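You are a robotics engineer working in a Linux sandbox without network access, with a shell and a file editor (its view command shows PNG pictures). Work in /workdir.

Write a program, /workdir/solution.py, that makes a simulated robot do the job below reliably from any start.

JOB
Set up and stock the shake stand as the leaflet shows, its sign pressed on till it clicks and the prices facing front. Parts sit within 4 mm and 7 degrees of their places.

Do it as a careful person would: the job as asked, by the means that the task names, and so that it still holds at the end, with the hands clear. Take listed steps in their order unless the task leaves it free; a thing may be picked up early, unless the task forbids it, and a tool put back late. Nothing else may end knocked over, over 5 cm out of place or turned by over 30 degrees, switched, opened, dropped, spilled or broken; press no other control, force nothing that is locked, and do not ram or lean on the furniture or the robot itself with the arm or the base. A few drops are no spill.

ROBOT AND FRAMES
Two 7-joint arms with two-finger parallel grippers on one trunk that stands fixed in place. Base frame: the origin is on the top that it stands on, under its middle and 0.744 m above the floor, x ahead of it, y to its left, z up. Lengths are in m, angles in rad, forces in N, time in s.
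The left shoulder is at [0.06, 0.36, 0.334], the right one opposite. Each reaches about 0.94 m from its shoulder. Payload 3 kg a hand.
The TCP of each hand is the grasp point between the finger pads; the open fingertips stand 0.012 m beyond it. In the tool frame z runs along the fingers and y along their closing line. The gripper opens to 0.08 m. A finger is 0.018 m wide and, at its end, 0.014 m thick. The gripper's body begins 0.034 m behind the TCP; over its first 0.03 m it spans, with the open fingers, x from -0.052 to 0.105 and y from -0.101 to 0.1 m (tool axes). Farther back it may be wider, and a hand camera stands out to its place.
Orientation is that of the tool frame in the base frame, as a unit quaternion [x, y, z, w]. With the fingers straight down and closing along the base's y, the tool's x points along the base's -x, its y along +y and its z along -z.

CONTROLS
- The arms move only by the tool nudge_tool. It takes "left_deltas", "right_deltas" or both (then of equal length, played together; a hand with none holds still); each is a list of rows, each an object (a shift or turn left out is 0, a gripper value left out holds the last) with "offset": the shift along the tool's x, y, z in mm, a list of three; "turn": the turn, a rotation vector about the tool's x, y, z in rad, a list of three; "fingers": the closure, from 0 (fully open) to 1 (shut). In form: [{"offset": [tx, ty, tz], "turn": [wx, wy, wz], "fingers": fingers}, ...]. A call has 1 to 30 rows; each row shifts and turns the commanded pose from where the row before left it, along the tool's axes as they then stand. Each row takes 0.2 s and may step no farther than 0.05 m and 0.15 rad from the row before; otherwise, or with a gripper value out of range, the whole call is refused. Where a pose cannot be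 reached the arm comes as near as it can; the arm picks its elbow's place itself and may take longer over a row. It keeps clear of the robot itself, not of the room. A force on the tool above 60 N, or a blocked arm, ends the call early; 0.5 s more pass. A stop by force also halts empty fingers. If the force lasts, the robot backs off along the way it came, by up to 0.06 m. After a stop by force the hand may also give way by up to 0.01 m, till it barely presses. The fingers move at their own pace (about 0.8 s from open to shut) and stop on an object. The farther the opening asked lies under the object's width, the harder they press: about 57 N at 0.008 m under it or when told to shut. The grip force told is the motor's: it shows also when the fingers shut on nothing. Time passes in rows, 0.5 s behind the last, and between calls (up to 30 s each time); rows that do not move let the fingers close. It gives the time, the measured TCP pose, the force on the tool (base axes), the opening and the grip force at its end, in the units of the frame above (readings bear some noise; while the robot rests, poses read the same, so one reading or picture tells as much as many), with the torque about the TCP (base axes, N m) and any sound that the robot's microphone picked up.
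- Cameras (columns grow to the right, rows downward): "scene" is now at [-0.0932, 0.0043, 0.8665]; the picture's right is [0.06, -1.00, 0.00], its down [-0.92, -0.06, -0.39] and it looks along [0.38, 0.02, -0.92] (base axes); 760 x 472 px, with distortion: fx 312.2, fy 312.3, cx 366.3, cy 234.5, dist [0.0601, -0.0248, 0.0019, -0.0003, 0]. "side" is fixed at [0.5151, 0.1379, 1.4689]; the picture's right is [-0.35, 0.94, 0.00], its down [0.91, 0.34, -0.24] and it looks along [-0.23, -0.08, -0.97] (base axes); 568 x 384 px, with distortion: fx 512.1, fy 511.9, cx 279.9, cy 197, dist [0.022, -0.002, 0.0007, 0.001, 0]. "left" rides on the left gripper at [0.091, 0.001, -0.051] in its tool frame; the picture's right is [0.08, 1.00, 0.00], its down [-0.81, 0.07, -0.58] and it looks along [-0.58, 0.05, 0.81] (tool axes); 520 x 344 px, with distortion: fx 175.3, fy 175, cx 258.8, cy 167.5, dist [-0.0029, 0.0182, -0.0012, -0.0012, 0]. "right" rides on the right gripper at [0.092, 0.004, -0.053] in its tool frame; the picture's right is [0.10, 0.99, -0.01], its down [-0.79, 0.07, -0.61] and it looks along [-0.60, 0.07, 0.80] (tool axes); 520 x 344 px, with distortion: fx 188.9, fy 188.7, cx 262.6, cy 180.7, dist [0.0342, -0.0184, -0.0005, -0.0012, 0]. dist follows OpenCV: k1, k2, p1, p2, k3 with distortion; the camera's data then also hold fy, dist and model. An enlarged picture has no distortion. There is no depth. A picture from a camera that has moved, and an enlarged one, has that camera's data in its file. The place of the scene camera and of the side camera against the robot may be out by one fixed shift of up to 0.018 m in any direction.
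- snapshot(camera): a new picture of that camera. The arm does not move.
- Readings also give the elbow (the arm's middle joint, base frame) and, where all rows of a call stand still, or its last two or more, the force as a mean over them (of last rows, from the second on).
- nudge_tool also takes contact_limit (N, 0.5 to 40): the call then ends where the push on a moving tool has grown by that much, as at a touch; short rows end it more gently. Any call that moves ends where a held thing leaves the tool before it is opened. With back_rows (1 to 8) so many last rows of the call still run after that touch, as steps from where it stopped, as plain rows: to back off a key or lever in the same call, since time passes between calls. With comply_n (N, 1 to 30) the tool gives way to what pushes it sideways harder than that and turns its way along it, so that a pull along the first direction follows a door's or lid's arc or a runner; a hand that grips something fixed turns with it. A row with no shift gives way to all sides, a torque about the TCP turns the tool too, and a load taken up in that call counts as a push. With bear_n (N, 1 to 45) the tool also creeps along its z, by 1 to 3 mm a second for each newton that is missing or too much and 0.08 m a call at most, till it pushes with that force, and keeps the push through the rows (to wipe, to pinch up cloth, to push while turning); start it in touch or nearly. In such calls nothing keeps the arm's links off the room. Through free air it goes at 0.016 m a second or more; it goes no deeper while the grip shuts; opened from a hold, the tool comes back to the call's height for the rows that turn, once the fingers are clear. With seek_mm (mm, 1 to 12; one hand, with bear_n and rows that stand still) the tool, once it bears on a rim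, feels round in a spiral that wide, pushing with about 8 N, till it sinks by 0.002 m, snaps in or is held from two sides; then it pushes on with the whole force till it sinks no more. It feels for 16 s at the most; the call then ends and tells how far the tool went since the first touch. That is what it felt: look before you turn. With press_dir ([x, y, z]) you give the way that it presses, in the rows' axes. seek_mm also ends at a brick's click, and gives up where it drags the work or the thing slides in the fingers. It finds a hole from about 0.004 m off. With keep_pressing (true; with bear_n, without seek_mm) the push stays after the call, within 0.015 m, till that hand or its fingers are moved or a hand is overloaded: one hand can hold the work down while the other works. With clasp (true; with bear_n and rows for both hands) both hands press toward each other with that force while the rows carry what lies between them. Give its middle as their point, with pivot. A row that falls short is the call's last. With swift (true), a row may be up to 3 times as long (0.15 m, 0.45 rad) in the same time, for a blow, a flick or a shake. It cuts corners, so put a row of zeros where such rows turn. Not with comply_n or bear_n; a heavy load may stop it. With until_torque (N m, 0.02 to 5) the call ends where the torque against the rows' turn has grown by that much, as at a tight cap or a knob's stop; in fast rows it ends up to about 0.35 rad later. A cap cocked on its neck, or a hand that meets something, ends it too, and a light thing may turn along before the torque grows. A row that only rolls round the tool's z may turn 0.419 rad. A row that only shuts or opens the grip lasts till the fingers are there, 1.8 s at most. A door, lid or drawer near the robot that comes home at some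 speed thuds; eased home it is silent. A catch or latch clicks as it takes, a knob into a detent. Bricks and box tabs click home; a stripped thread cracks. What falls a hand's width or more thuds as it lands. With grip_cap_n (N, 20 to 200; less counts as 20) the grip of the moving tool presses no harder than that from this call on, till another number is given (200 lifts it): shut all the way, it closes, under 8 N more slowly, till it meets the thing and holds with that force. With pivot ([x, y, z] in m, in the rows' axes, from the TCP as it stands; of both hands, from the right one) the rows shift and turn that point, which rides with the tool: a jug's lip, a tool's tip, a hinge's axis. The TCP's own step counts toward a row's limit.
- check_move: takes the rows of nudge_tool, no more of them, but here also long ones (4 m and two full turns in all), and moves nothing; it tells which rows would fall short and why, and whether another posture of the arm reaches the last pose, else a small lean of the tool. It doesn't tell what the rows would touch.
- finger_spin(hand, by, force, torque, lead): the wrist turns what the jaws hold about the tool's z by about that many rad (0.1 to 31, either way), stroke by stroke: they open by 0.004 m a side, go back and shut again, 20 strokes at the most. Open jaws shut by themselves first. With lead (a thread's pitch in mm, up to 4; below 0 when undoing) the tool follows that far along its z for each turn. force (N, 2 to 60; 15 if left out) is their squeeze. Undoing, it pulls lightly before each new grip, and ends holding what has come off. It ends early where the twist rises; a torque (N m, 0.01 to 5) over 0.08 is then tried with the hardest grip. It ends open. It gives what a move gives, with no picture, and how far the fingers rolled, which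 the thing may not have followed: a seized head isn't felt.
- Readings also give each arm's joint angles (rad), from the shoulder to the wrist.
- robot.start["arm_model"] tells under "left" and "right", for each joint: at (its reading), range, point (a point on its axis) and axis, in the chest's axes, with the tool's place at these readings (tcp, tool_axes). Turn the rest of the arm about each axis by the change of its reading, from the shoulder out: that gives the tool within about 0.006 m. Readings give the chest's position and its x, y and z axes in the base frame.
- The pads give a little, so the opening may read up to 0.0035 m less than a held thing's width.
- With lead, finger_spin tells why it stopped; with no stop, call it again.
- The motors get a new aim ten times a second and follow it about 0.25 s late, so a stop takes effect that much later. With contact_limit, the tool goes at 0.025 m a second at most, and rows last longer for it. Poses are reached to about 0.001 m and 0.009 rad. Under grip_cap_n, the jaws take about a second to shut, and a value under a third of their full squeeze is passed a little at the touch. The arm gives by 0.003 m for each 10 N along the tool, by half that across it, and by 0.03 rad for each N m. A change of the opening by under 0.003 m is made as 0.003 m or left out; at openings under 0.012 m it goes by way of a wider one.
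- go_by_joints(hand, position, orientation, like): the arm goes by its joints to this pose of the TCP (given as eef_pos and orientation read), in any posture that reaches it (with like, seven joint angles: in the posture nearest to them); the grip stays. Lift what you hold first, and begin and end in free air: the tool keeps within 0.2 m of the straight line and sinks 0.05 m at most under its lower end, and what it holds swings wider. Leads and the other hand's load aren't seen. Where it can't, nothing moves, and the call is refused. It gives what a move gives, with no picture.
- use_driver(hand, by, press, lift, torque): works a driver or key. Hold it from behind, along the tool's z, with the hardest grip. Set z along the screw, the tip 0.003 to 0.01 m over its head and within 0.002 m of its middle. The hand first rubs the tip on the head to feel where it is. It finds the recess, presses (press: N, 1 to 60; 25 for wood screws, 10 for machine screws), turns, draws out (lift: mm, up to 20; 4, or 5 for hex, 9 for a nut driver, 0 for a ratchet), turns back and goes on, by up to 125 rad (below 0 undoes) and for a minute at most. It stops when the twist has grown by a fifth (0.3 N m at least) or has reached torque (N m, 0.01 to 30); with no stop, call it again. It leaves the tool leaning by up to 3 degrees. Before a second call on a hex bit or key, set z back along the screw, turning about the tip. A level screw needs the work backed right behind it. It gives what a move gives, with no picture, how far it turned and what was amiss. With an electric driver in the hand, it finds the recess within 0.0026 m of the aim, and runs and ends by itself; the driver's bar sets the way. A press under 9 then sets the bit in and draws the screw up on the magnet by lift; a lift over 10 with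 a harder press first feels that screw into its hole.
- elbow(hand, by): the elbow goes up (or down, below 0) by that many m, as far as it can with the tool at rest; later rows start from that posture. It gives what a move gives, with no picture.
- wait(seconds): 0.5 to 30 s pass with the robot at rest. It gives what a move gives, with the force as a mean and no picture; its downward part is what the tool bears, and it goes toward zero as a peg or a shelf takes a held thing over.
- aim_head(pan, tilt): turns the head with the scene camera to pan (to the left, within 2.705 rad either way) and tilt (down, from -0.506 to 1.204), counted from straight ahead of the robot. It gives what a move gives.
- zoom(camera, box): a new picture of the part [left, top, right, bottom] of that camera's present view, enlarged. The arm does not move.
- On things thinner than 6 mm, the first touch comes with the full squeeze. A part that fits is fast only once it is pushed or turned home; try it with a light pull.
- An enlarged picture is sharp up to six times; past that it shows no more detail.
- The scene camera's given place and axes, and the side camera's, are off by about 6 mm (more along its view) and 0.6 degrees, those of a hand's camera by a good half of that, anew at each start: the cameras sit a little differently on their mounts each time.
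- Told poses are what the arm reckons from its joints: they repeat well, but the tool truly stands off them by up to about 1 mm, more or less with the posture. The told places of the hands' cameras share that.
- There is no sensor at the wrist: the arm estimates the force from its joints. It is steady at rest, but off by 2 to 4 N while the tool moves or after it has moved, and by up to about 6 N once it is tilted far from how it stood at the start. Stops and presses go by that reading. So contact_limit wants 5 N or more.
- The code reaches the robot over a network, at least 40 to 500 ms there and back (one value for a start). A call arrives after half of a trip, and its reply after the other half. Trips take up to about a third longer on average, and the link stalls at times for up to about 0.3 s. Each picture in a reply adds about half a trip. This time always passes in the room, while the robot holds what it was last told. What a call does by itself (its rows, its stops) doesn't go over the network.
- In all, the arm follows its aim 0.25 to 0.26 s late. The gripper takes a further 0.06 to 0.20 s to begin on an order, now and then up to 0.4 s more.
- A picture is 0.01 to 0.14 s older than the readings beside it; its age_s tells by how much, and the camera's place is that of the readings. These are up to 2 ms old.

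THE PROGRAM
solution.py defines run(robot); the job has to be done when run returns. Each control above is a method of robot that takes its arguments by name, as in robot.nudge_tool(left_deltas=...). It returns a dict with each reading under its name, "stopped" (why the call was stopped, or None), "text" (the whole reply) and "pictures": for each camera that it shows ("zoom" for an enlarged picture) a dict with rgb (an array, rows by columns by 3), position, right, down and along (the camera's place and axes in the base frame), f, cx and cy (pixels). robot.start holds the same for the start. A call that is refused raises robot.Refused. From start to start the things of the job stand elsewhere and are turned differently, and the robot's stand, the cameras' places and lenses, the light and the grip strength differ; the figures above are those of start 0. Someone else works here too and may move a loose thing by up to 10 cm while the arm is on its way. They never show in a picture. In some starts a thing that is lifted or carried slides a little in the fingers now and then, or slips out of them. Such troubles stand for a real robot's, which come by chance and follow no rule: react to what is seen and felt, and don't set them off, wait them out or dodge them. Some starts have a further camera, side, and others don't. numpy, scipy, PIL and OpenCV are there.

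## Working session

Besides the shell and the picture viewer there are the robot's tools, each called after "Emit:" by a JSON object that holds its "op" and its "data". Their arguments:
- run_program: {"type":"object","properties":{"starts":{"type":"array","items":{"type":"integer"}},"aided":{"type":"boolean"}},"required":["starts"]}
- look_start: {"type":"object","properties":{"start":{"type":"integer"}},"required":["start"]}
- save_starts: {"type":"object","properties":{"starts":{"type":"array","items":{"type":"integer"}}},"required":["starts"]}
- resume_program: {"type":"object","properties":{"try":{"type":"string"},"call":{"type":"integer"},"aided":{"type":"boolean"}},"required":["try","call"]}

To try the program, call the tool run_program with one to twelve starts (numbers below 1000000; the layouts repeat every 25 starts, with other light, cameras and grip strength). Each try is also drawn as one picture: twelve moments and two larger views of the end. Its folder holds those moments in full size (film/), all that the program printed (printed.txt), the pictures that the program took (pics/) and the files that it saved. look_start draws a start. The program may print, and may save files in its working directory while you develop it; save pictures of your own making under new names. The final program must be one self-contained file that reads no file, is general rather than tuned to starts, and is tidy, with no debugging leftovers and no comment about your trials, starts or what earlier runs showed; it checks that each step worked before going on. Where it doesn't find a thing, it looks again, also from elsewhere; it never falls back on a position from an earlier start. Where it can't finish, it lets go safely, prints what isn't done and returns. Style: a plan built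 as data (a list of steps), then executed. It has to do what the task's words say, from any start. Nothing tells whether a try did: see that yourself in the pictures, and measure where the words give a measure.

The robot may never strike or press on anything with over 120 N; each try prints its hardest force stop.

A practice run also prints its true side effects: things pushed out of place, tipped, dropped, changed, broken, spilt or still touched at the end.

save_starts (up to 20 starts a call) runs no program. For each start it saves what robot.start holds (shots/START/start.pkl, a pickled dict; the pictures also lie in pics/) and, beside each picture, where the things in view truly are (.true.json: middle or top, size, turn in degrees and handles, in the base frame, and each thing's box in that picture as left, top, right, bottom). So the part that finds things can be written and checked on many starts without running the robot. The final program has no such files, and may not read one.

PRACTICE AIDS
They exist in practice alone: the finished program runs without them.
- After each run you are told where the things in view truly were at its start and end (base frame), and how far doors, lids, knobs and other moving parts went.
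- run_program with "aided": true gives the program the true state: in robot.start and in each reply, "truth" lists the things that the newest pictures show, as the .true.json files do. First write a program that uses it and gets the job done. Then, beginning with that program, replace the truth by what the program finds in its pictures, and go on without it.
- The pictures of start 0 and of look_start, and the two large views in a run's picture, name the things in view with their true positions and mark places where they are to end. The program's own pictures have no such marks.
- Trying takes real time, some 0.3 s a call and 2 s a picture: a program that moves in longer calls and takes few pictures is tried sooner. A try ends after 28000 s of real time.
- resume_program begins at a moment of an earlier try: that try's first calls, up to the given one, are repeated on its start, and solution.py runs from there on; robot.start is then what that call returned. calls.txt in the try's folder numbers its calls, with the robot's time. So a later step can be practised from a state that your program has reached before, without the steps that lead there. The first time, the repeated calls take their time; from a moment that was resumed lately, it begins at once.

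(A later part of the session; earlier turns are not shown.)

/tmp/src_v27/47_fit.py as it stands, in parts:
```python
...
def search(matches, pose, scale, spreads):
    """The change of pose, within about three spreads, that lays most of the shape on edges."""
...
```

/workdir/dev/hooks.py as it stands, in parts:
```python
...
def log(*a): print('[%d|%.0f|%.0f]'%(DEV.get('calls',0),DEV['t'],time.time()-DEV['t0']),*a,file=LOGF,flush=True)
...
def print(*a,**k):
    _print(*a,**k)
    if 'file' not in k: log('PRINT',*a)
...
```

```bash
cd /workdir; sed -n 112,200p runs/037_start319/log.txt | cut -c1-200; cat src/49_strays.py; cat src/47_fit.py
```

```text
[190|363|482]   measure divider [45] True 1.00/1.00 moved [0.7, 0.3, 0.1] [-0.0, 0.0, -0.0] TRUE [-0.7, 0.4, 0.1] yaw -0.3 tilt 0
[191|363|483]   measure base [46] True 0.97/0.94 moved [-0.3, 0.3, 0.0] [0.0, 0.0, -0.0] TRUE [-0.1, -0.0, 0.6] yaw 0.5 tilt 0
[193|370|491] sink -> True left [-0.1, 0.1, 0.1] open 0.0029 F [2.1, 0.9, 2.5]
[196|374|495]   measure divider [47] True 1.00/1.00 moved [-0.3, 0.1, 0.0] [0.1, -0.0, 0.2] TRUE [-0.8, -0.3, 0.2] yaw 0.3 tilt 0
[196|374|495] sits -> True [0.3, 0.2]
[196|374|495] carry_out ===== put in the back left bottle
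[196|374|495] sits -> False -
[196|374|500] next_move -> right bottle 0 cost 0.45 grip 0.05 direct
[196|374|500] bring
[204|394|512]   measure bottle [48] True 1.00/1.00 moved [0.5, 0.4, -0.0] [0.0, 0.0, 0.0] TRUE [0.5, -0.1, 0.5] yaw -41.0 tilt 0
[207|400|516] grasp -> 0.0313 0.0323 43.2
[211|405|521] DROPPING bottle
[212|407|522] PRINT put in the back left bottle: dropped bottle 212
[231|433|539] fit_support -> 53 0.88 ([352.0, 154.0, -10.0], -80) 0.949
[231|433|540] fit_support -> 53 0.56 ([360.0, 155.0, -10.0], 100) 0.946
[231|433|540] fit_support -> 53 0.58 ([360.0, 155.0, -10.0], 100) 0.946
[231|433|541] fit_support -> 53 0.88 ([352.0, 154.0, -10.0], -80) 0.949
[231|433|541]   measure panel [53] True 0.83/0.82 moved [0.5, 0.6, -0.2] [0.1, -0.0, -0.0] TRUE [0.2, -0.9, 0.8] yaw 0.2 tilt 0
[231|433|541] locate -> LOCATE base True ([352.0, 154.0, -10.0], -80)
[234|439|546] fit_support -> 54 0.96 ([354.0, 465.0, -10.0], -97) 0.948
[234|439|547] fit_support -> 54 0.85 ([353.0, 465.0, -10.0], 83) 0.948
[234|439|547] fit_support -> 54 0.86 ([353.0, 465.0, -10.0], 83) 0.948
[234|439|547] fit_support -> 54 0.95 ([354.0, 465.0, -10.0], -97) 0.948
[234|439|547] locate -> LOCATE rack True ([354.0, 465.0, -10.0], -97)
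[234|439|547]   measure bottle [49, 50, 51, 52] True 0.90/0.89 moved [-0.0, 0.1, -0.0] [0.0, 0.0, 0.0] TRUE [0.6, -0.0, 0.8] yaw 7.0 tilt 0
[234|439|547]   measure bottle [49, 50, 51, 52] True 0.94/0.94 moved [0.0, 0.1, -0.1] [0.0, 0.0, 0.0] TRUE [1.2, 0.3, 0.8] yaw -23.0 tilt 0
[234|439|548]   measure bottle [49, 50, 51, 52] True 0.92/0.93 moved [0.1, 0.0, -0.0] [0.0, 0.0, 0.0] TRUE [0.7, 0.1, 0.5] yaw 15.0 tilt 0
[234|439|548]   measure bottle [49, 50, 51, 52] True 0.92/0.91 moved [-0.0, 0.1, -0.0] [0.0, 0.0, 0.0] TRUE [1.2, 0.2, 0.5] yaw -26.0 tilt 0
[234|439|548]   measure bottle [49, 50, 51, 52] True 0.95/0.94 moved [-0.1, -0.1, -0.1] [0.0, 0.0, 0.0] TRUE [1.5, 0.7, 0.7] yaw -19.0 tilt 0
[234|439|549] hunt -> bottle [('0.56', 153.0, 194.0), ('0.32', 515.0, -606.0), ('0.31', 477.0, -581.0)]
[234|439|557] fits -> bottle [49, 50, 51, 52] ['0.90 [150.0, 191.0, 49.0] t1', '0.53 [369.0, 206.0, 58.0] t6', '0.50 [151.0, 174.0, 46.0] t15']
[246|458|574] fits -> bottle [56, 58, 60] ['0.88 [151.0, 190.0, 49.0] t1', '0.87 [151.0, 190.0, 49.0] t1', '0.60 [151.0, 190.0, 39.0] t176']
[246|458|574] examine -> EXAMINE True bottle [151.0, 189.0, 48.0] [0.0, 0.0, 1.0]   TRUE [0.5, 1.0, 0.6] yaw -42.0 tilt 0
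[246|458|574] sits -> False -
[246|458|579] next_move -> right bottle 0 cost 0.52 grip 0.05 direct
[246|458|579] bring
[252|479|591]   measure bottle [61] True 1.00/1.00 moved [0.4, 0.6, 0.0] [0.0, 0.0, 0.0] TRUE [0.9, -0.4, 0.5] yaw -26.0 tilt 0
[256|487|596] grasp -> 0.0325 0.0323 43.2
[264|497|607]   measure bottle [62] True 1.00/1.00 moved [-1.3, -0.4, 0.5] [-0.1, 0.4, 0.0] TRUE [0.1, -0.0, 0.5] yaw 34.4 tilt 0
[265|497|607]   measure base [63] True 0.92/0.92 moved [0.4, -0.8, 0.0] [0.0, 0.0, 0.0] TRUE [-0.6, 0.6, 0.6] yaw 0.5 tilt 0
[268|504|614] sink -> True left [0.1, -0.4, -0.1] open 0.0325 F [-1.0, -0.9, 1.9]
[271|508|617]   measure bottle [64] True 1.00/1.00 moved [0.7, -0.9, 0.0] [0.0, 0.0, 0.0] TRUE [-0.6, 0.2, -0.2] yaw 34.5 tilt 0
[271|508|617] sits -> True [1.1, 0.0]
[271|508|617] carry_out ===== put in the back middle bottle
[271|508|617] sits -> False -
[271|508|625] next_move -> right bottle 1 cost 0.81 grip 0.05 direct
[271|508|625] bring
[277|522|634]   measure bottle [65] True 1.00/1.00 moved [1.3, 0.4, 0.2] [0.0, 0.0, 0.0] TRUE [0.2, 0.3, 0.5] yaw -19.0 tilt 0
[281|530|639] grasp -> 0.0313 0.0323 42.9
[289|540|651]   measure bottle [66] True 1.00/1.00 moved [1.1, 0.4, -0.6] [0.0, 0.3, 0.0] TRUE [-2.0, -0.6, 1.4] yaw 10.6 tilt 0
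[290|540|652]   measure base [67] True 0.94/0.94 moved [0.0, 0.1, 0.0] [0.0, 0.0, 0.0] TRUE [-0.6, 0.6, 0.6] yaw 0.5 tilt 0
[293|549|662] sink -> True left [-0.4, 0.3, -0.3] open 0.0313 F [0.7, -2.3, 0.4]
[296|554|667]   measure bottle [68] True 0.98/0.98 moved [-0.0, 0.7, 0.2] [0.0, 0.0, -0.0] TRUE [0.3, 0.1, -0.3] yaw 10.5 tilt 0
[296|554|667] sits -> True [0.7, 0.0]
[296|554|667] carry_out ===== put in the back right bottle
[296|554|667] sits -> False -
[296|554|673] next_move -> left bottle 2 cost 0.56 grip 0.05 direct
[296|554|673] bring
[303|572|684]   measure bottle [69] True 0.96/0.95 moved [0.6, 0.5, 0.2] [0.0, 0.0, 0.0] TRUE [0.0, -0.5, 0.6] yaw 7.0 tilt 0
[306|578|689] grasp -> 0.0325 0.0323 42.5
[313|587|699]   measure bottle [70] True 1.00/1.00 moved [-0.1, -0.2, 0.8] [-0.0, -0.4, -0.0] TRUE [0.0, -0.7, -0.3] yaw 37.7 tilt 0
[314|587|700]   measure base [71] True 0.93/0.86 moved [-0.1, 0.1, 0.0] [0.0, 0.0, -0.1] TRUE [-0.5, 0.5, 0.6] yaw 0.5 tilt 0
[316|594|707] sink -> True left [0.1, 0.5, 0.6] open 0.0325 F [-0.7, 0.0, 4.1]
[319|599|711]   measure bottle [72] True 1.00/1.00 moved [0.3, 0.7, 0.1] [0.0, 0.0, 0.0] TRUE [-0.2, -0.3, -0.2] yaw -22.5 tilt 0
[319|599|711] sits -> True [0.8, 0.0]
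[319|599|711] carry_out ===== put in the front left bottle
[319|599|711] sits -> False -
[319|599|713] next_move -> right bottle 0 cost 0.42 grip 0.05 direct
[319|599|713] bring
[327|616|724]   measure bottle [73] True 0.98/0.95 moved [0.2, 0.9, 0.2] [0.0, 0.0, 0.0] TRUE [0.3, 0.0, 0.4] yaw -42.0 tilt 0
[330|623|728] grasp -> 0.0325 0.0323 42.9
[332|625|730]    ! nudge_tool stopped in row 4 (right hand): the held thing left the tool None
[332|625|730] PRINT put in the front left bottle: the bottle slipped out of the fingers
[352|653|750] fit_support -> 78 0.89 ([352.0, 154.0, -10.0], -80) 0.949
[352|653|751] fit_support -> 78 0.41 ([359.0, 155.0, -10.0], 100) 0.948
[352|653|751] fit_support -> 78 0.41 ([359.0, 155.0, -10.0], 100) 0.948
[352|653|752] fit_support -> 78 0.88 ([352.0, 154.0, -10.0], -80) 0.948
[352|653|752]   measure panel [78] True 0.85/0.85 moved [0.0, -0.1, -0.2] [-0.1, -0.0, -0.0] TRUE [0.1, -0.7, 1.0] yaw 0.2 tilt 0
[352|653|752] locate -> LOCATE base True ([352.0, 154.0, -10.0], -80)
[355|658|756] fit_support -> 79 0.96 ([354.0, 466.0, -10.0], -97) 0.947
[355|658|756] fit_support -> 79 0.85 ([354.0, 466.0, -10.0], 83) 0.948
[355|658|757] fit_support -> 79 0.86 ([354.0, 466.0, -10.0], 83) 0.948
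[355|658|757] fit_support -> 79 0.96 ([354.0, 466.0, -10.0], -97) 0.947
[355|658|757] locate -> LOCATE rack True ([354.0, 466.0, -10.0], -97)
[355|658|757]   measure bottle [74, 75, 76, 77] True 0.95/0.96 moved [0.1, 0.1, -0.1] [0.0, 0.0, 0.0] TRUE [1.0, 0.3, 0.9] yaw -23.0 tilt 0
[355|658|757]   measure bottle [74, 75, 76, 77] True 0.92/0.93 moved [0.0, 0.1, -0.1] [0.0, 0.0, 0.0] TRUE [0.7, -0.0, 0.5] yaw 15.0 tilt 0
[355|658|758] hunt -> bottle [('0.32', 504.0, -598.0), ('0.32', 480.0, -586.0), ('0.27', 220.0, -668.0)]
[355|658|765] fits -> bottle [74, 75, 76, 77] ['0.88 [369.0, 213.0, 62.0] t0', '0.61 [74.0, 193.0, 64.0] t124', '0.57 [48.0, 216.0, 18.0] t115']
[356|658|770]    ODD POSTURE left [-0.225, -0.131, 0.068, 2.33, -0.094, 1.363, 0.452] [0.119, 0.018, 0.086, 2.19, 0.219, 1.407, 1.233] [-0.047, 0.017, 0.255, 2.19, 0.215, 1.405, 1.237]


# ---------------------------------------------------------------------------
# Finding a part that has fallen, however it lies
# ---------------------------------------------------------------------------

# How much differences in the logarithms of red, green and blue count: those of brightness count little.
HUE = np.array([(0.15, 1, 0), (0.15, -1, 0.7), (0.15, 0, -0.7)])


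class Clues:
    """What a view shows of a sought part: pixels that have its paints rather than their backdrop's, and edges."""

    def __init__(self, view, paints, backdrops, known):
        self.view = view
        colours = np.log(cv2.GaussianBlur(view.image, (0, 0), 0.9) + 8)
        free = ~pixels_showing(view, [*view.covers, *known])
        behind = np.zeros_like(colours)
        zones = [pixels_showing(view, solids) & free for solids in backdrops]
        for number, zone in enumerate(zones):
            bare = zone & ~np.any(zones[number + 1:], axis=0)
            behind[zone | (not number)] = np.median(colours[bare if bare.any() else free], axis=0)
            if not number:
                table = behind[0, 0].copy()
        unlike = np.min([np.linalg.norm((colours - table - paint) @ HUE, axis=2) for paint in paints], axis=0)
        novel = np.minimum(np.linalg.norm((colours - behind) @ HUE, axis=2), 0.45)
        self.paint = np.float32(np.clip(2 * (novel - unlike) / (novel + unlike + 0.05), -0.7, 1) * free)
        dy, dx = np.gradient(colours, axis=(0, 1))
        power = (dx * dx + dy * dy).sum(axis=2)
        ways = np.dstack([(dx * dx - dy * dy).sum(axis=2), 2 * (dx * dy).sum(axis=2)])
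        self.edges = np.float32(ways * (free / (power + 25 * np.median(power) + 1e-6))[..., None])
        self.layers = None

    def blur(self, width):
        """Readies the sums of paint along the rows, and the edges spread over a width (m)."""
        pixels = max(width * self.view.focal[0] / self.view.eye[2], 0.5)
        edges = cv2.GaussianBlur(self.edges, (0, 0), pixels) * np.hypot(1, 0.6 * pixels)
        edges /= np.maximum(np.linalg.norm(edges, axis=2, keepdims=True), 1)
        edges[[0, -1]] = edges[:, [0, -1]] = self.paint[[0, -1]] = 0
        self.layers = np.float32(np.dstack([np.cumsum(self.paint, axis=1) - self.paint / 2, edges]))

    def support(self, corners):
        """How well the view bears out each of many rectangles in the room: by the paint in it, and by its edges."""
        view, sides = self.view, np.linalg.norm(corners[0, 1:3] - corners[0, :2], axis=1)
        pixels = view.project(corners)
        steps = np.roll(pixels, -1, axis=1) - pixels
        sampled = view.sample(pixels[:, :, None] + np.linspace(0.06, 0.94, 8)[:, None] * steps[:, :, None], self.layers)
        sums, straight, slant = np.moveaxis(sampled.mean(axis=2), 2, 0)
        dx, dy = np.moveaxis(steps, 2, 0)
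        paint = (sums * dy).sum(axis=1) * np.sign(dx[:, 0] * dy[:, 1] - dy[:, 0] * dx[:, 1])
        edges = ((straight * (dy * dy - dx * dx) - 2 * slant * dx * dy) / (np.hypot(dx, dy) + 1e-6)).sum(axis=1)
        pixel = np.maximum(apply(inverse(view.pose), corners.mean(axis=1))[:, 2], 0) / view.focal[0]
        return np.array([paint * pixel ** 2 / sides.prod(), edges * pixel / (2 * sides.sum())])


def hunt_fallen(clues, shape, scale, table, near, reach, count):
    """The likeliest poses of a part in any attitude, within reach of a place: (likeness, pose), best first."""
    chance, half = np.random.default_rng(0), scale * np.array([shape.solids[0].half[0], shape.height * MM / 2])
    corners = np.array([(-1, -1), (1, -1), (1, 1), (-1, 1)]) * half
    lowest = table + scale * shape.solids[0].half[1]

    def likeness(middles, attitudes, weights=(1, 1)):
        axes, total = attitudes.as_matrix()[:, :, ::2], 0
        for clue in clues:
            if shape.flanks:
                axes[:, :, 0] = unit(np.cross(axes[:, :, 1], middles - clue.view.eye))
            total += weights @ clue.support(middles[:, None] + corners @ np.swapaxes(axes, 1, 2)) / len(clues)
        sunk = table - middles[:, 2] + np.abs(axes[:, 2]) @ half
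        return total - 40 * np.maximum(sunk, 0) - (np.linalg.norm((middles - near)[:, :2], axis=1) / reach) ** 4

    middles = []
    for clue in clues:
        odds = np.maximum(cv2.GaussianBlur(clue.paint, (0, 0), 2), 0.02).ravel() ** 2
        rows, columns = np.divmod(chance.choice(odds.size, 30000 // len(clues), p=odds / odds.sum()), clue.view.size[0])
        rays = clue.view.rays(np.c_[columns, rows])
        heights = lowest + chance.choice([0, 0.02, 0.1], len(rays)) * np.sqrt(chance.random(len(rays)))
        middles.append(clue.view.eye + rays * ((heights - clue.view.eye[2]) / np.minimum(rays[:, 2], -0.05))[:, None])
    middles = np.concatenate(middles)
    leans = chance.normal(size=(len(middles), 3)) * chance.choice([0, 0.3, 2], (len(middles), 1))
    attitudes = (Rotation.from_rotvec(np.outer(chance.uniform(0, 2 * np.pi, len(middles)), UP))
                 * Rotation.from_rotvec(leans + [np.pi / 2, 0, 0]))
    for width, kept in zip(np.geomspace(0.2 * half.min(), 0.5 * MM, 7), (900, 500, 300, 200, 120, 80, 60)):
        for clue in clues:
            clue.blur(width)
        scores = likeness(middles, attitudes)
        order = np.argsort(-scores)
        cells = np.unique(np.round(middles[order] / (0.25 * half.min())), axis=0, return_index=True)[1]
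        best = order[np.sort(cells)[:kept]]
        for _ in range(3):
            parents = np.repeat(best, 24)
            moves = chance.normal(size=(len(parents), 6)) * chance.choice([0, 1.5 * width], (len(parents), 6))
            moves[::24] = 0
            middles = middles[parents] + moves[:, :3]
            attitudes = attitudes[parents] * Rotation.from_rotvec(moves[:, 3:] / [half[1], half.max(), half[0]])
            best = likeness(middles, attitudes).reshape(-1, 24).argmax(axis=1) + np.arange(0, len(parents), 24)
        middles, attitudes = middles[best], attitudes[best]
    found, scores = [], 0.3 + likeness(middles, attitudes, (1, 0.35))
    while len(found) < count and scores.max() > 0:
        best = np.argmax(scores)
        pose = shift(*middles[best]) @ turn(*attitudes[best].as_rotvec()) @ shift(z=-half[1])
        found.append((scores[best], pose))
        scores[np.linalg.norm(middles - middles[best], axis=1) < 0.1 * reach] = 0
    return found


def upended(shape, scale, quarters):
    """Turns a part in its own plane, about its middle."""
    middle = shift(z=shape.height / 2 * scale * MM)
    return middle @ turn(y=quarters * np.pi / 2) @ inverse(middle)


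def fit_fallen(views, shape, pose, scale, solids):
    """Fits a part that lies about at a pose, whichever end is its top."""
    squarish = abs(2 * shape.solids[0].half[0] / (shape.height * MM) - 1) < 0.2
    fits = []
    for quarters in range(0, 4, 1 if squarish else 2):
        found = Fit(pose @ upended(shape, scale, quarters), scale)
        for share in (1, 0.5, 0.25):
            found = fit(views, shape, found.pose, scale, share * spread(3, 3, 3, 5, 3, 0 if shape.flanks else 3), solids)
        fits.append(found)
    return max(fits, key=lambda found: found.share + 0.02 * found.pose[2, 2])


# ---------------------------------------------------------------------------
# Fitting shapes to the edges in pictures
# ---------------------------------------------------------------------------

def spread(x=0.0, y=0.0, z=0.0, lean=0.0, roll=0.0, yaw=0.0, size=0.0):
    """How unsure a thing's pose is along its own axes (mm, degrees), and its size (a share)."""
    return np.array([x * MM, y * MM, z * MM, *np.radians([lean, roll, yaw]), size])


def moved(pose, scale, change):
    """The matrix that takes a shape's points into the room after a change of its pose and size."""
    return pose @ small_motion(change) @ np.diag([scale * (1 + change[6])] * 3 + [1])


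class Match:
    """The pieces of a shape's edges that a view shows, paired with edges in the picture."""

    def __init__(self, view, shape, placing, solids, reach):
        self.view = view
        scale = np.linalg.norm(placing[:3, 0])
        pieces = shape.edges_seen_from(apply(inverse(placing), view.eye))
        own = [solid.placed(placing @ np.diag([1 / scale] * 3 + [1]), scale) for solid in shape.solids]
        ends = apply(placing, pieces)
        lengths = np.linalg.norm(np.diff(view.project(ends), axis=1)[:, 0], axis=1)
        shown = view.shows(ends.mean(axis=1), own + list(solids), 0.0003) & (lengths > 0.6)
        self.points = pieces[shown].mean(axis=1)
        self.scan = EdgeScan(view, ends[shown], reach) if shown.sum() >= 6 else None
        self.found = self.weights = None

    def offsets(self, placing, camera=None):
        """How far the pieces lie across their scanned places, in steps, for another placing."""
        camera = self.view.pose if camera is None else camera
        pixels = self.view.pixels(apply(inverse(camera) @ placing, self.points))
        return ((pixels - self.scan.middles) * self.scan.normals).sum(axis=1)

    def slopes(self, pose, scale, spreads, change):
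        """By how many steps each piece moves when the pose changes by each of its spreads."""
        now = self.offsets(moved(pose, scale, change))
        return np.array([self.offsets(moved(pose, scale, change + 0.1 * step)) - now for step in np.diag(spreads)]) / 0.1

    def pair(self, placing, width):
        self.found, self.weights = self.scan.nearest(self.offsets(placing), width)

    def misses(self, placing, camera=None):
        """The weighted distances of the pieces from their paired edges."""
        blur = np.maximum(0.3 * MM / self.scan.step, 0.5)
        return (self.offsets(placing, camera) - self.found) * self.weights / blur


def solve(misses, spreads, start=None):
    """The values, each within about its spread of zero, that make the misses least; outliers count little."""
    free = np.flatnonzero(spreads)
    values = np.zeros(len(spreads)) if start is None else start.copy()
    for _ in range(3):
        now = misses(values)
        slopes = np.array([(misses(values + step) - now) / 1e-3 for step in 1e-3 * np.diag(spreads)[free]]).T
        step = np.zeros(len(free))
        for softness in (9.0, 3.0, 1.0, 1.0):
            weighted = slopes.T / (1 + (now + slopes @ step) ** 2 / softness)
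            step = -np.linalg.solve(weighted @ slopes + np.eye(len(free)),
                                    weighted @ now + values[free] / spreads[free])
        values[free] += step * spreads[free]
    return values


def search(matches, pose, scale, spreads):
    """The change of pose, within about three spreads, that lays most of the shape on edges."""
    slopes = [match.slopes(pose, scale, spreads, np.zeros(7)) for match in matches]
    travel = np.concatenate([s * match.scan.step for match, s in zip(matches, slopes)], axis=1)
    sways, ways = np.linalg.eigh(travel @ travel.T / travel.shape[1])
    sways = np.sqrt(np.maximum(sways, 1e-14))
    chance = np.random.default_rng(0)
    tries = np.zeros((1, 7))
    for sway in np.geomspace(1.4 * sways.max(), min(0.15 * MM, sways.max()), 7):
        kept, tries = tries, np.repeat(tries, 2400 // len(tries), axis=0)
        widths = np.minimum(sway / sways, 1.4) * chance.choice([0.3, 1.0], size=(len(tries), 7))
        tries = np.concatenate([kept, tries + (chance.normal(size=tries.shape) * widths) @ ways.T * (spreads > 0)])
        scores = sum(m.scan.score(tries @ s, max(0.3 * sway, 0.3 * MM)) for m, s in zip(matches, slopes))
        tries = tries[np.argsort(0.2 * (tries ** 2).sum(axis=1) - scores)[:30]]
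    return tries[0] * spreads


@dataclass
class Fit:
    """A fitted pose and size, with the share of the shape's shown edges that the pictures bear out.

    Firmness is that share among the edges that tell the place along the least certain axis.
    Shown is the share of all its edges that nothing hides.
    """
    pose: np.ndarray
    scale: float
    share: float = 0.0
    firmness: float = 0.0
    shown: float = 0.0
    matches: tuple = ()


def fit(views, shape, pose, scale, spreads, solids=()):
    """Fits a shape to the views, starting from a pose that is unsure by the spreads."""
    def matched(change, reach):
        matches = [Match(view, shape, moved(pose, scale, change), solids, reach) for view in views]
        return [match for match in matches if match.scan]

    extent = np.abs(shape.edges).max()
    matches = matched(np.zeros(7), 0.002 + 3 * np.linalg.norm([*spreads[:3], *(0.7 * extent * spreads[3:])]))
    if not matches:
        return Fit(pose, scale)
    change = search(matches, pose, scale, spreads)
    matches = matched(change, 0.005)
    if not matches:
        return Fit(pose, scale)
    for width in (0.9 * MM, 0.5 * MM, 0.35 * MM):
        for match in matches:
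            match.pair(moved(pose, scale, change), width)
        change = solve(lambda c: np.concatenate([m.misses(moved(pose, scale, c)) for m in matches]),
                       spreads, change)
    borne_out = np.concatenate([match.weights for match in matches]) > 0.3
    telling = np.abs(np.concatenate([match.slopes(pose, scale, spreads, change) for match in matches], axis=1))[:3]
    firmness = min(row @ borne_out / row.sum() for row in telling if row.any())
    shown = len(borne_out) / len(views) / len(shape.edges_seen_from(np.ones(3)))
    return Fit(pose @ small_motion(change), scale * (1 + change[6]), borne_out.mean(), firmness, shown, matches)


def calibrate(matches, pose, scale, mounts):
    """From matches of the base seen from many sides: its pose, its size and the cameras' mounts."""
    cameras = sorted({match.view.camera for match in matches})

    def mount(values, camera):
        return mounts[camera] @ small_motion(values[7 + 6 * cameras.index(camera):])

    def misses(values):
        sags = values[7 + 6 * len(cameras):].reshape(-1, 3)
        return np.concatenate([m.misses(moved(pose, scale, values),
                                        shift(*sag) @ m.view.told @ mount(values, m.view.camera))
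                               for m, sag in zip(matches, sags)])

    spreads = np.concatenate([spread(20, 20, 15, 0, 0, 5, 0.08), *[spread(3, 3, 3, 0.4, 0.4, 0.4)[:6]] * len(cameras),
                              [0.15 * MM] * 3 * len(matches)])
    values = solve(misses, spreads, solve(lambda v: misses(v) / 8, spreads))
    return (pose @ small_motion(values), scale * (1 + values[6]),
            {**mounts, **{camera: mount(values, camera) for camera in cameras}})
```

```bash
cd /workdir; awk '/===== put in the left divider/,/===== put in the back left/' runs/037_start308/log.txt | cut -c1-190 | head -70; echo ------; awk '/===== put in the left divider/,/===== put in the back left/' runs/037_start316/log.txt | cut -c1-190 | grep -v "nudge_tool stopped" | head -70
```

```text
[185|423|520] carry_out ===== put in the left divider
[185|423|520] sits -> False -
[185|423|524] next_move -> right divider None cost 0.53 grip 0.20 direct
[185|423|524] bring
[192|443|535]   measure rack [42] True 0.93/0.94 moved [-0.4, -0.1, 0.0] [0.0, 0.0, -0.1] TRUE [-0.4, -0.4, 0.6] yaw 0.2 tilt 0
[193|443|536]   measure divider [43] True 0.90/0.90 moved [0.0, 0.1, -0.1] [-0.1, 0.0, 0.0] TRUE [-0.3, 0.7, 0.7] yaw 0.2 tilt 0
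[196|452|541] grasp -> 0.003 0.0029 35.1
[203|462|556]   measure divider [44] True 1.00/1.00 moved [1.0, -0.3, 0.1] [0.1, 0.0, 0.1] TRUE [-0.7, 0.2, 0.2] yaw 0.3 tilt 0
[204|462|557]   measure base [45] True 0.89/0.88 moved [0.5, 0.1, 0.0] [0.0, 0.0, -0.0] TRUE [-0.1, 1.1, 0.2] yaw -0.6 tilt 0
[206|469|566]    ! nudge_tool stopped in row 6 (right hand): touch None
[207|471|568]    ! nudge_tool stopped in row 2 (right hand): touch None
[208|472|571]    ! nudge_tool stopped in row 2 (right hand): touch None
[208|472|571] sink -> False left [0.2, 0.3, 21.7] open 0.003 F [-1.3, -0.1, 1.6]
[210|476|577]    ! nudge_tool stopped in row 6 (right hand): touch None
[211|477|579]    ! nudge_tool stopped in row 3 (right hand): touch None
[211|477|579] sink -> False left [0.6, -0.3, 21.8] open 0.003 F [0.7, 1.3, -1.4]
[213|481|585]    ! nudge_tool stopped in row 7 (right hand): touch None
[214|483|587]    ! nudge_tool stopped in row 2 (right hand): touch None
[214|483|587] sink -> False left [-0.3, 0.4, 20.0] open 0.003 F [1.2, 2.0, -1.5]
[216|487|593]    ! nudge_tool stopped in row 7 (right hand): touch None
[217|488|595]    ! nudge_tool stopped in row 2 (right hand): touch None
[217|488|595] sink -> False left [0.5, 0.2, 18.7] open 0.003 F [0.5, 1.3, -0.6]
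[219|492|602]    ! nudge_tool stopped in row 7 (right hand): touch None
[220|494|604]    ! nudge_tool stopped in row 2 (right hand): touch None
[220|494|604] sink -> False left [-0.6, -0.8, 18.0] open 0.003 F [0.1, 2.0, -0.9]
[222|498|611]    ! nudge_tool stopped in row 8 (right hand): touch None
[223|499|613]    ! nudge_tool stopped in row 2 (right hand): touch None
[223|499|613] sink -> False left [0.4, 1.0, 16.6] open 0.003 F [0.7, 4.6, 0.5]
[225|503|619]    ! nudge_tool stopped in row 7 (right hand): touch None
[226|505|622]    ! nudge_tool stopped in row 2 (right hand): touch None
[226|505|622] sink -> True left [-0.0, -0.6, 15.6] open 0.003 F [0.5, 2.1, -1.9]
[229|510|626]   measure divider [46] True 0.87/0.80 moved [1.5, -0.4, 0.1] [0.2, 0.0, 0.4] TRUE [-2.3, 0.3, 11.5] yaw 0.0 tilt 13
[229|510|626] sits -> True [1.6, 0.4]
[229|510|626] carry_out ===== put in the right divider
[229|510|626] sits -> False -
[229|510|628] next_move -> left divider None cost 1.44 grip 0.20 direct
[229|510|628] bring
[231|513|631]    ODD POSTURE right [0.473, 0.227, 0.398, 2.08, 0.08, 1.162, -2.688] [-0.364, -0.036, 0.199, 2.09, 0.04, 1.231, -1.344] [-0.208, -0.037, 0.045, 2.091, 0.037, 1.229, -1.342]
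[236|528|639]   measure rack [47] True 1.00/1.00 moved [-0.9, -0.1, 0.0] [0.0, 0.0, 0.0] TRUE [0.5, -0.3, 0.6] yaw 0.2 tilt 0
[237|528|640]   measure divider [48] True 1.00/1.00 moved [0.5, 0.1, -0.0] [-0.1, 0.0, 0.1] TRUE [-1.0, -0.1, 0.7] yaw 0.1 tilt 0
[240|538|645] grasp -> 0.003 0.0029 35.1
[246|548|662]   measure divider [49] True 0.95/0.97 moved [0.0, 0.4, 0.2] [-0.0, 0.1, 0.0] TRUE [-1.0, -0.7, -0.5] yaw -0.6 tilt 0
[247|548|664]   measure base [50] True 0.93/0.92 moved [-0.5, -0.2, 0.0] [0.0, 0.0, -0.0] TRUE [0.4, 1.3, 0.2] yaw -0.5 tilt 0
[249|556|674]    ! nudge_tool stopped in row 8 (left hand): touch None
[250|558|676]    ! nudge_tool stopped in row 2 (left hand): touch None
[250|558|676] sink -> True left [-0.2, 0.5, 11.7] open 0.003 F [0.6, 1.6, 1.8]
[253|562|680]   measure divider [51] True 1.00/1.00 moved [-0.4, 0.6, 0.0] [0.6, -0.0, 0.1] TRUE [-0.2, -0.5, -0.4] yaw -0.6 tilt 0
[253|562|680] sits -> True [0.5, 0.6]
[253|562|680] carry_out ===== put in the back left bottle
------
[210|404|525] carry_out ===== put in the left divider
[210|404|525] sits -> False -
[210|404|526] next_move -> left divider None cost 0.86 grip 0.00 direct
[210|404|526] bring
[214|410|529]   measure rack [46] True 1.00/0.99 moved [0.4, -0.3, 0.0] [0.0, 0.0, 0.0] TRUE [-0.3, 0.5, -0.1] yaw -0.0 tilt 0
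[215|410|530]   measure divider [47] True 1.00/1.00 moved [-0.1, 0.1, -0.0] [-0.1, -0.0, -0.0] TRUE [1.0, 0.0, 0.5] yaw -0.0 tilt 0
[218|417|534] grasp -> 0.0031 0.0031 56.0
[225|425|546]   measure divider [48] True 1.00/1.00 moved [0.4, 0.0, 0.1] [0.0, 0.0, 0.0] TRUE [0.7, 0.0, 0.1] yaw 0.1 tilt 0
[226|425|547]   measure base [49] True 0.97/0.95 moved [0.1, -0.3, 0.0] [0.0, 0.0, -0.0] TRUE [-0.5, 0.3, 0.7] yaw 0.0 tilt 0
[228|432|556] sink -> True left [0.0, 0.1, 0.6] open 0.0031 F [-0.1, -0.9, -0.2]
[231|437|560]   measure divider [50] True 1.00/1.00 moved [-0.1, 0.3, -0.0] [0.4, 0.0, -0.0] TRUE [0.3, 0.0, -0.1] yaw 0.1 tilt 0
[231|437|560] sits -> True [0.1, 0.4]
[231|437|560] carry_out ===== put in the right divider
[231|437|560] sits -> False -
[231|437|561] next_move -> left divider None cost 1.03 grip 0.00 direct
[231|437|561] bring
[237|445|567]   measure rack [51] True 0.99/0.98 moved [-0.6, -0.0, 0.0] [0.0, 0.0, -0.0] TRUE [0.2, 0.5, -0.1] yaw -0.0 tilt 0
[238|445|567]   measure divider [52] True 1.00/1.00 moved [-0.3, 0.0, -0.0] [0.0, -0.0, 0.0] TRUE [0.4, -0.0, 0.4] yaw -0.0 tilt 0
[241|452|572] grasp -> 0.0031 0.0031 56.1
[249|463|587]   measure divider [53] True 0.94/0.95 moved [-2.2, 0.2, -0.1] [-0.0, -0.0, 0.1] TRUE [3.5, -0.3, 0.7] yaw 0.3 tilt 0
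[250|463|588]   measure base [54] True 1.00/0.99 moved [-0.0, -0.3, 0.0] [0.0, 0.0, 0.0] TRUE [-0.5, 0.7, 0.7] yaw 0.0 tilt 0
[254|471|599] sink -> False left [0.1, 0.1, 32.6] open 0.0031 F [1.3, -0.4, 1.1]
[257|475|605] sink -> False left [-0.0, 0.3, 32.3] open 0.0031 F [1.7, 0.4, 1.2]
[260|479|611] sink -> False left [0.0, -0.2, 31.1] open 0.0031 F [1.4, 0.3, 0.5]
[263|483|617] sink -> False left [0.1, -0.2, 31.3] open 0.0031 F [0.2, -0.7, 0.7]
[266|487|623] sink -> False left [-0.7, 0.2, 30.9] open 0.0031 F [-0.5, 0.9, -1.2]
[269|490|629] sink -> False left [0.7, -0.1, 30.3] open 0.0031 F [0.0, -1.2, 1.8]
[272|494|636] sink -> False left [-0.0, -0.1, 29.9] open 0.0031 F [0.9, 0.6, -0.1]
[275|498|643] sink -> False left [-0.3, -0.0, 29.5] open 0.0031 F [-0.4, 0.0, 1.3]
[278|502|650] sink -> False left [-0.0, -0.0, 29.1] open 0.0031 F [1.0, -0.5, 0.4]
[280|506|656] measure_hold HOLD
[285|512|666] PRINT put in the right divider: the divider cannot be set down as it is held
[306|545|717] fit_support -> 61 0.96 ([303.0, 21.0, -7.0], -127) 1.019
[306|545|717] fit_support -> 61 0.54 ([302.0, 25.0, -7.0], 53) 1.043
[306|545|718] fit_support -> 61 0.57 ([303.0, 25.0, -7.0], 53) 1.045
[306|545|718] fit_support -> 61 0.96 ([303.0, 21.0, -7.0], -127) 1.019
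[306|545|718]   measure panel [61] True 0.92/0.91 moved [0.1, 0.9, -0.0] [0.2, -0.0, 0.0] TRUE [-0.0, 0.3, 0.7] yaw 0.1 tilt 0
[306|545|718] locate -> LOCATE base True ([303.0, 21.0, -7.0], -127)
[310|552|729] fit_support -> 62 0.93 ([380.0, 432.0, -7.0], -81) 1.020
[310|552|730] fit_support -> 62 0.68 ([380.0, 432.0, -7.0], 99) 1.020
[310|552|730] fit_support -> 62 0.69 ([380.0, 432.0, -7.0], 99) 1.020
[310|552|731] fit_support -> 62 0.93 ([380.0, 432.0, -7.0], -81) 1.020
[310|552|731] locate -> LOCATE rack True ([380.0, 432.0, -7.0], -81)
[310|552|731]   measure bottle [57, 58, 59, 60] True 0.90/0.90 moved [-1.5, 1.4, -0.2] [0.0, 0.0, 0.0] TRUE [0.5, 0.6, 0.2] yaw 41.0 tilt 0
[310|552|731]   measure bottle [57, 58, 59, 60] True 0.97/0.96 moved [0.0, 0.0, -0.0] [0.0, 0.0, 0.0] TRUE [0.6, 1.0, 0.5] yaw 15.0 tilt 0
[310|552|731]   measure bottle [57, 58, 59, 60] True 0.93/0.92 moved [-0.9, 0.6, 0.0] [0.0, 0.0, 0.0] TRUE [1.9, 1.4, -0.1] yaw -12.0 tilt 0
[310|552|731]   measure bottle [57, 58, 59, 60] True 0.93/0.93 moved [-0.1, 0.0, -0.1] [0.0, 0.0, 0.0] TRUE [1.2, 1.3, -0.0] yaw 1.0 tilt 0
[310|552|731]   measure bottle [57, 58, 59, 60] True 0.97/0.96 moved [-0.2, 0.0, 0.0] [0.0, 0.0, 0.0] TRUE [1.1, 0.7, -0.1] yaw 10.0 tilt 0
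[310|552|731]   measure bottle [57, 58, 59, 60] True 0.90/0.90 moved [-1.9, -0.9, -0.0] [0.0, 0.0, 0.0] TRUE [0.9, 0.9, -0.0] yaw 7.0 tilt 0
[318|572|759]   measure divider [63] True 1.00/1.00 moved [-0.3, 0.0, 0.0] [0.1, -0.0, 0.1] TRUE [-0.5, -0.5, -0.8] yaw -0.1 tilt 0
[319|572|760]   measure rack [64] True 0.97/0.91 moved [0.7, 0.6, 0.0] [0.0, 0.0, 0.0] TRUE [0.2, 0.2, -0.1] yaw -0.0 tilt 0
[321|577|766] sink -> True left [-0.0, -0.0, 0.5] open 0.0031 F [1.0, -0.2, 1.8]
[323|581|769] sits -> False -
[323|581|770] next_move -> left divider None cost 0.80 grip 0.05 direct
[323|581|770] bring
[327|589|775]   measure rack [65] True 0.93/0.92 moved [0.6, -0.6, 0.0] [0.0, 0.0, -0.1] TRUE [-0.4, 0.8, -0.1] yaw 0.1 tilt 0
[328|589|775]   measure divider [66] True 1.00/1.00 moved [0.5, -0.0, -0.0] [-0.1, 0.0, 0.1] TRUE [0.6, 0.4, 0.4] yaw -0.0 tilt 0
[331|596|779] grasp -> 0.0031 0.0031 55.6
[339|611|798]   measure divider [67] True 0.97/0.96 moved [0.3, 0.0, -0.0] [0.1, -0.1, -0.0] TRUE [-1.0, 0.1, 0.5] yaw 0.2 tilt 0
[340|611|799]   measure base [68] True 0.99/0.99 moved [0.4, 0.2, 0.0] [0.0, 0.0, 0.1] TRUE [-0.7, 0.6, 0.7] yaw -0.0 tilt 0
[342|618|807] sink -> True left [-0.6, 0.4, -0.2] open 0.0031 F [1.0, -1.2, 1.3]
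[345|622|810]   measure divider [69] True 1.00/1.00 moved [-0.2, 0.4, -0.0] [-0.0, 0.0, 0.3] TRUE [0.0, 0.4, -0.1] yaw -0.3 tilt 0
[345|622|810] sits -> True [0.5, 0.3]
[345|622|810] carry_out ===== put in the back left bottle
```

```bash
cd /workdir; cat src/45_things.py; grep -h "sink ->" runs/03[4-7]_*/log.txt | wc -l
```

```text
# ---------------------------------------------------------------------------
# The things of the job, in mm at their nominal size. Each has its origin in
# the middle of its underside, its width along x and its front toward -y.
# ---------------------------------------------------------------------------

FLOOR = 14.4
LANES = (-60.0, 0.0, 60.0)
ROWS = {"back": 30.6, "front": -23.4}
PANEL_SLOT = 71.55
TICKET_SLOT = -71.3
TRAY_MIDDLE = 3.6
CLIP_DEPTH = 10.0
RACK_FLOOR = 6.0
HALF_TURN = turn(z=np.pi)

# The leaflet's sheet (x to the right, y up the page), its drawing from above, and the caps in that.
SHEET = shift(0, -0.0975, 0.006) @ turn(x=np.radians(60))
DRAWING = ((60, 142), (11, 79.5))
DRAWN_LANES = (75.5, 100.7, 126)
DRAWN_ROWS = {"back": 56.5, "front": 35}


@dataclass
class Shape:
    solids: list
    edges: np.ndarray
    height: float
    turns: int = 1
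    flanks: tuple = ()

    def symmetries(self):
        return [turn(z=2 * np.pi * k / self.turns) for k in range(self.turns)]

    def edges_seen_from(self, eye):
        """The edges, with the outlines of round flanks as an eye in the shape's frame sees them."""
        edges = [self.edges]
        for (radius, low, high), side in itertools.product(self.flanks, (-1, 1)):
            angle = np.arctan2(eye[1], eye[0]) + side * np.arccos(min(1.0, radius * MM / np.hypot(*eye[:2])))
            foot = radius * np.cos(angle), radius * np.sin(angle)
            edges.append(outline((*foot, low), (*foot, high)))
        return np.concatenate(edges)


def plate_edges(x, y, low, high, corner=0.0):
    """The edges of an upright plate of half width x and half thickness y, with rounded top corners."""
    arc = [(x - corner * (1 - np.cos(a)), high - corner * (1 - np.sin(a)))
           for a in np.linspace(0, np.pi / 2, 5 if corner else 1)]
    rim = [(x, low), *arc, *[(-u, v) for u, v in arc[::-1]], (-x, low)]
    edges = [outline(*[(u, side, v) for u, v in rim], closed=True) for side in (-y, y)]
    edges += [outline((u, -0.8 * y, v), (u, 0.8 * y, v), piece=y / 2) for u, v in rim if v == low or not corner]
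    return np.concatenate(edges)


def ring(radius, z):
    angles = np.linspace(0, 2 * np.pi, 28, endpoint=False)
    return outline(*[(radius * np.cos(a), radius * np.sin(a), z) for a in angles], closed=True)


def base_edges():
    edges = [outline((-93.9, -50.5, 48), (-93.9, 78.6, 48), (93.9, 78.6, 48), (93.9, -50.5, 48)),
             outline((-88.7, -50.5, 48), (-88.7, 57.7, 48), (88.7, 57.7, 48), (88.7, -50.5, 48)),
             outline((-93.9, -61.3, 26), (-93.9, -80.3, 26), (93.9, -80.3, 26), (93.9, -61.3, 26)),
             rectangle((-93.9, 93.9), (-61.3, -50.5), 40), rectangle((-88.7, 88.7), (-50.5, 57.7), FLOOR)]
    edges += [outline((x, 78.6, FLOOR), (x, 78.6, 48)) for x in (-93.9, 93.9)]
    edges += [rectangle((x - 25.1, x + 25.1), (-75.3, -67.3), 26) for x in LANES]
    return np.concatenate(edges)


def rack_edges():
    edges = [rectangle((-150, 150), (-72, 72), z) for z in (0, 18)]
    return np.concatenate(edges + [outline((x, y, 0), (x, y, 18)) for x in (-150, 150) for y in (-72, 72)])


SHAPES = {
    "base": Shape([box((-100, 100), (-83, 83), (0, FLOOR)), box((-93.9, 93.9), (57.7, 78.6), (0, 48)),
                   box((-93.9, 93.9), (-61.3, -50.5), (0, 40)), box((-93.9, 93.9), (-80.3, -60), (0, 26)),
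                   box((-93.9, -88.7), (-50.5, 70), (0, 48)), box((88.7, 93.9), (-50.5, 70), (0, 48))],
                  base_edges(), 48),
    "rack": Shape([box((-150, 150), (-72, 72), (0, 18))], rack_edges(), 18, 2),
    "panel": Shape([box((-88, 88), (-1.5, 1.5), (0, 150))], plate_edges(88, 1.5, 0, 150), 150, 2),
    "sign": Shape([box((-92, 92), (-5, 5), (0, 15)), box((-92, 92), (-2, 2), (0, 58))],
                  np.concatenate([plate_edges(92, 2, 15, 58), plate_edges(92, 5, 0, 15)]), 58, 2),
    "divider": Shape([box((-60, 60), (-1.5, 1.5), (0, 58))], plate_edges(60, 1.5, 0, 58, 13), 58, 2),
    "ticket": Shape([box((-23, 23), (-2, 2), (0, 42))], plate_edges(23, 2, 0, 42), 42),
    "bottle": Shape([drum(25, (0, 90)), drum(21, (0, 100)), drum(17, (0, 124))], ring(17, 124), 124, 12,
                    flanks=((25, 8, 80), (17, 109, 123))),
    "leaflet": Shape([box((-210, 210), (0, 297), (-150, -0.5)).placed(SHEET)],
                     apply(SHEET, np.concatenate([rectangle((-210, 210), (0, 297), 0, 20), rectangle(*DRAWING, 0)])),
                     265),
}


@dataclass
class Spot:
    """A place on a support or on the table. The way out (mm) has its first corner just over the place's mouth.

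    Where a part lies as it fell, no way out is given.
    """
    offset: np.ndarray
    support: object = None
    way_out: tuple = ((0, 0, 15),)
    seat: str = None

    @property
    def pose(self):
        return self.support.pose @ self.offset if self.support else self.offset

    @property
    def ideal(self):
        """The pose that the spot has when its support stands just right."""
        return self.support.spot.ideal @ self.offset if self.clips else self.pose

    @property
    def clips(self):
        return bool(self.support) and self.support.kind == "panel"

    @property
    def askew(self):
        return not self.way_out or self.offset[2, 2] < 0.9

    def corners(self, tool):
        """The way out in the room. If none is given, it leads as nearly up as fingers can go that straddle a part."""
        if not self.way_out:
            return 0.025 * unit([UP - tool[2, 1] * tool[:3, 1] - tool[2, 1] ** 2 * tool[:3, 2]])
        return apply(turn(z=yaw_of(self.support.pose) if self.support else 0), self.way_out) * MM


@dataclass(eq=False)
class Thing:
    kind: str
    pose: np.ndarray
    spot: Spot = None
    origin: Spot = None
    goal: Spot = None
    flavour: int = None
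    clicked: bool = False
    fallen: bool = False
    slides: int = 0
    tried: tuple = ()

    @property
    def shape(self):
        return SHAPES[self.kind]

    @property
    def support(self):
        return self.spot and self.spot.support

    @property
    def seat(self):
        return self.spot and self.spot.seat

    @property
    def askew(self):
        return bool(self.spot) and self.spot.askew

    @property
    def stack(self):
        """The thing and all that is under it, from the table up."""
        return [*self.support.stack, self] if self.support else [self]

    def solids(self, scale, pose=None):
        return [solid.placed(self.pose if pose is None else pose, scale) for solid in self.shape.solids]


def assembly(things, scale):
    """One shape for things that move together, in the frame of the first."""
    solids, edges = [], []
    for thing in things:
        own = inverse(things[0].pose) @ thing.pose
        own[:3, 3] /= scale
        solids += [solid.placed(own) for solid in thing.shape.solids]
        edges.append(apply(own, thing.shape.edges))
    return Shape(solids, np.concatenate(edges), things[0].shape.height, flanks=things[0].shape.flanks)
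702
```

```bash
cd /workdir; cat > dev/t50.py <<'E'
import glob,re,collections,sys
for kind in ('divider','panel','sign','bottle','ticket'):
    cnt=collections.Counter();odd=[]
    for f in sorted(glob.glob('runs/0[23]*/log.txt')):
        if int(f[5:8])<int(sys.argv[1]): continue
        step=None;seq=[]
        def flush():
            if step and kind in step and seq:
                cnt[len(seq)]+=1
                if len(seq)>1 or seq[-1]>2.2: odd.append((f[5:-8],step[-14:],seq))
        for l in open(f):
            if '=====' in l: flush();step=l.split('=====')[1].strip();seq=[]
            m=re.search(r'sink -> (\w+) left \[.*?, .*?, (.*?)\]',l)
            if m: seq.append(float(m.group(2)))
        flush()
    print(kind,sorted(cnt.items()))
    if kind in sys.argv[2:]:
        for o in odd[:25]: print('  ',*o)
E
python dev/t50.py 26 divider panel sign
```

```text
divider [(1, 71), (3, 6), (4, 1), (5, 1), (7, 1), (11, 1)]
   034_start18  right divider [22.4, 30.3, 1.6]
   034_start62 e left divider [35.8, 34.7, 34.5, 34.8, 0.7]
   035_start302 e left divider [1.2, 0.8, -0.1]
   035_start305  right divider [10.2, -0.1, 0.3, -0.0]
   035_start306  right divider [2.4, 1.1, -0.4]
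   035_start310  right divider [0.0, 0.6, -0.6]
   035_start321  right divider [0.5, 0.2, 0.2]
   035_start323 e left divider [0.9, -0.2, 0.1]
   037_start308 e left divider [21.7, 21.8, 20.0, 18.7, 18.0, 16.6, 15.6]
   037_start308  right divider [11.7]
   037_start316  right divider [32.6, 32.3, 31.1, 31.3, 30.9, 30.3, 29.9, 29.5, 29.1, 0.5, -0.2]
panel [(1, 46), (2, 2), (10, 1), (56, 1)]
   030_start16 el in the base [26.9, 26.8, 26.5, 26.6, 26.7, 26.7, 26.5, 26.7, 26.5, 26.5, 26.4, 26.4, 26.4, 26.5, 26.6, 26.5, 26.4, 26.3, 26.7, 27.0, 26.9, 26.7, 26.7, 26.6, 26.6, 26.5, 26.7, 0.8, 26.1, 26.0, 26.0, 26.3, 26.2, 25.9, 25.7, 25.9, 25.8, 26.9, 27.0, 26.7, 26.5, 26.6, 26.7, 26.6, 26.6, 26.6, 26.2, 26.1, 26.1, 26.1, 26.0, 25.9, 26.4, 25.8, 26.0, 0.3]
   033_start29 el in the base [33.3, 0.4]
   034_start57 el in the base [34.0, 35.3, 35.6, 28.0, 29.0, 29.4, 29.4, 29.6, 29.0, 0.5]
   035_start302 el in the base [32.4, 0.5]
sign [(1, 38), (2, 2), (3, 1), (4, 1), (6, 1)]
   035_start305 till it clicks [-0.1, -0.9]
   035_start306 till it clicks [0.2, 0.3, -0.1]
   035_start310 till it clicks [0.0, 0.2, 3.3, 0.2]
   035_start319 till it clicks [0.9, 7.0, 6.0, 5.9, 1.9, -1.1]
   035_start323 till it clicks [4.6, -1.4]
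bottle [(1, 180), (2, 7), (3, 3)]
ticket [(1, 42), (2, 11), (3, 1), (4, 2), (5, 1), (7, 1), (10, 1), (13, 1), (270, 1)]
```

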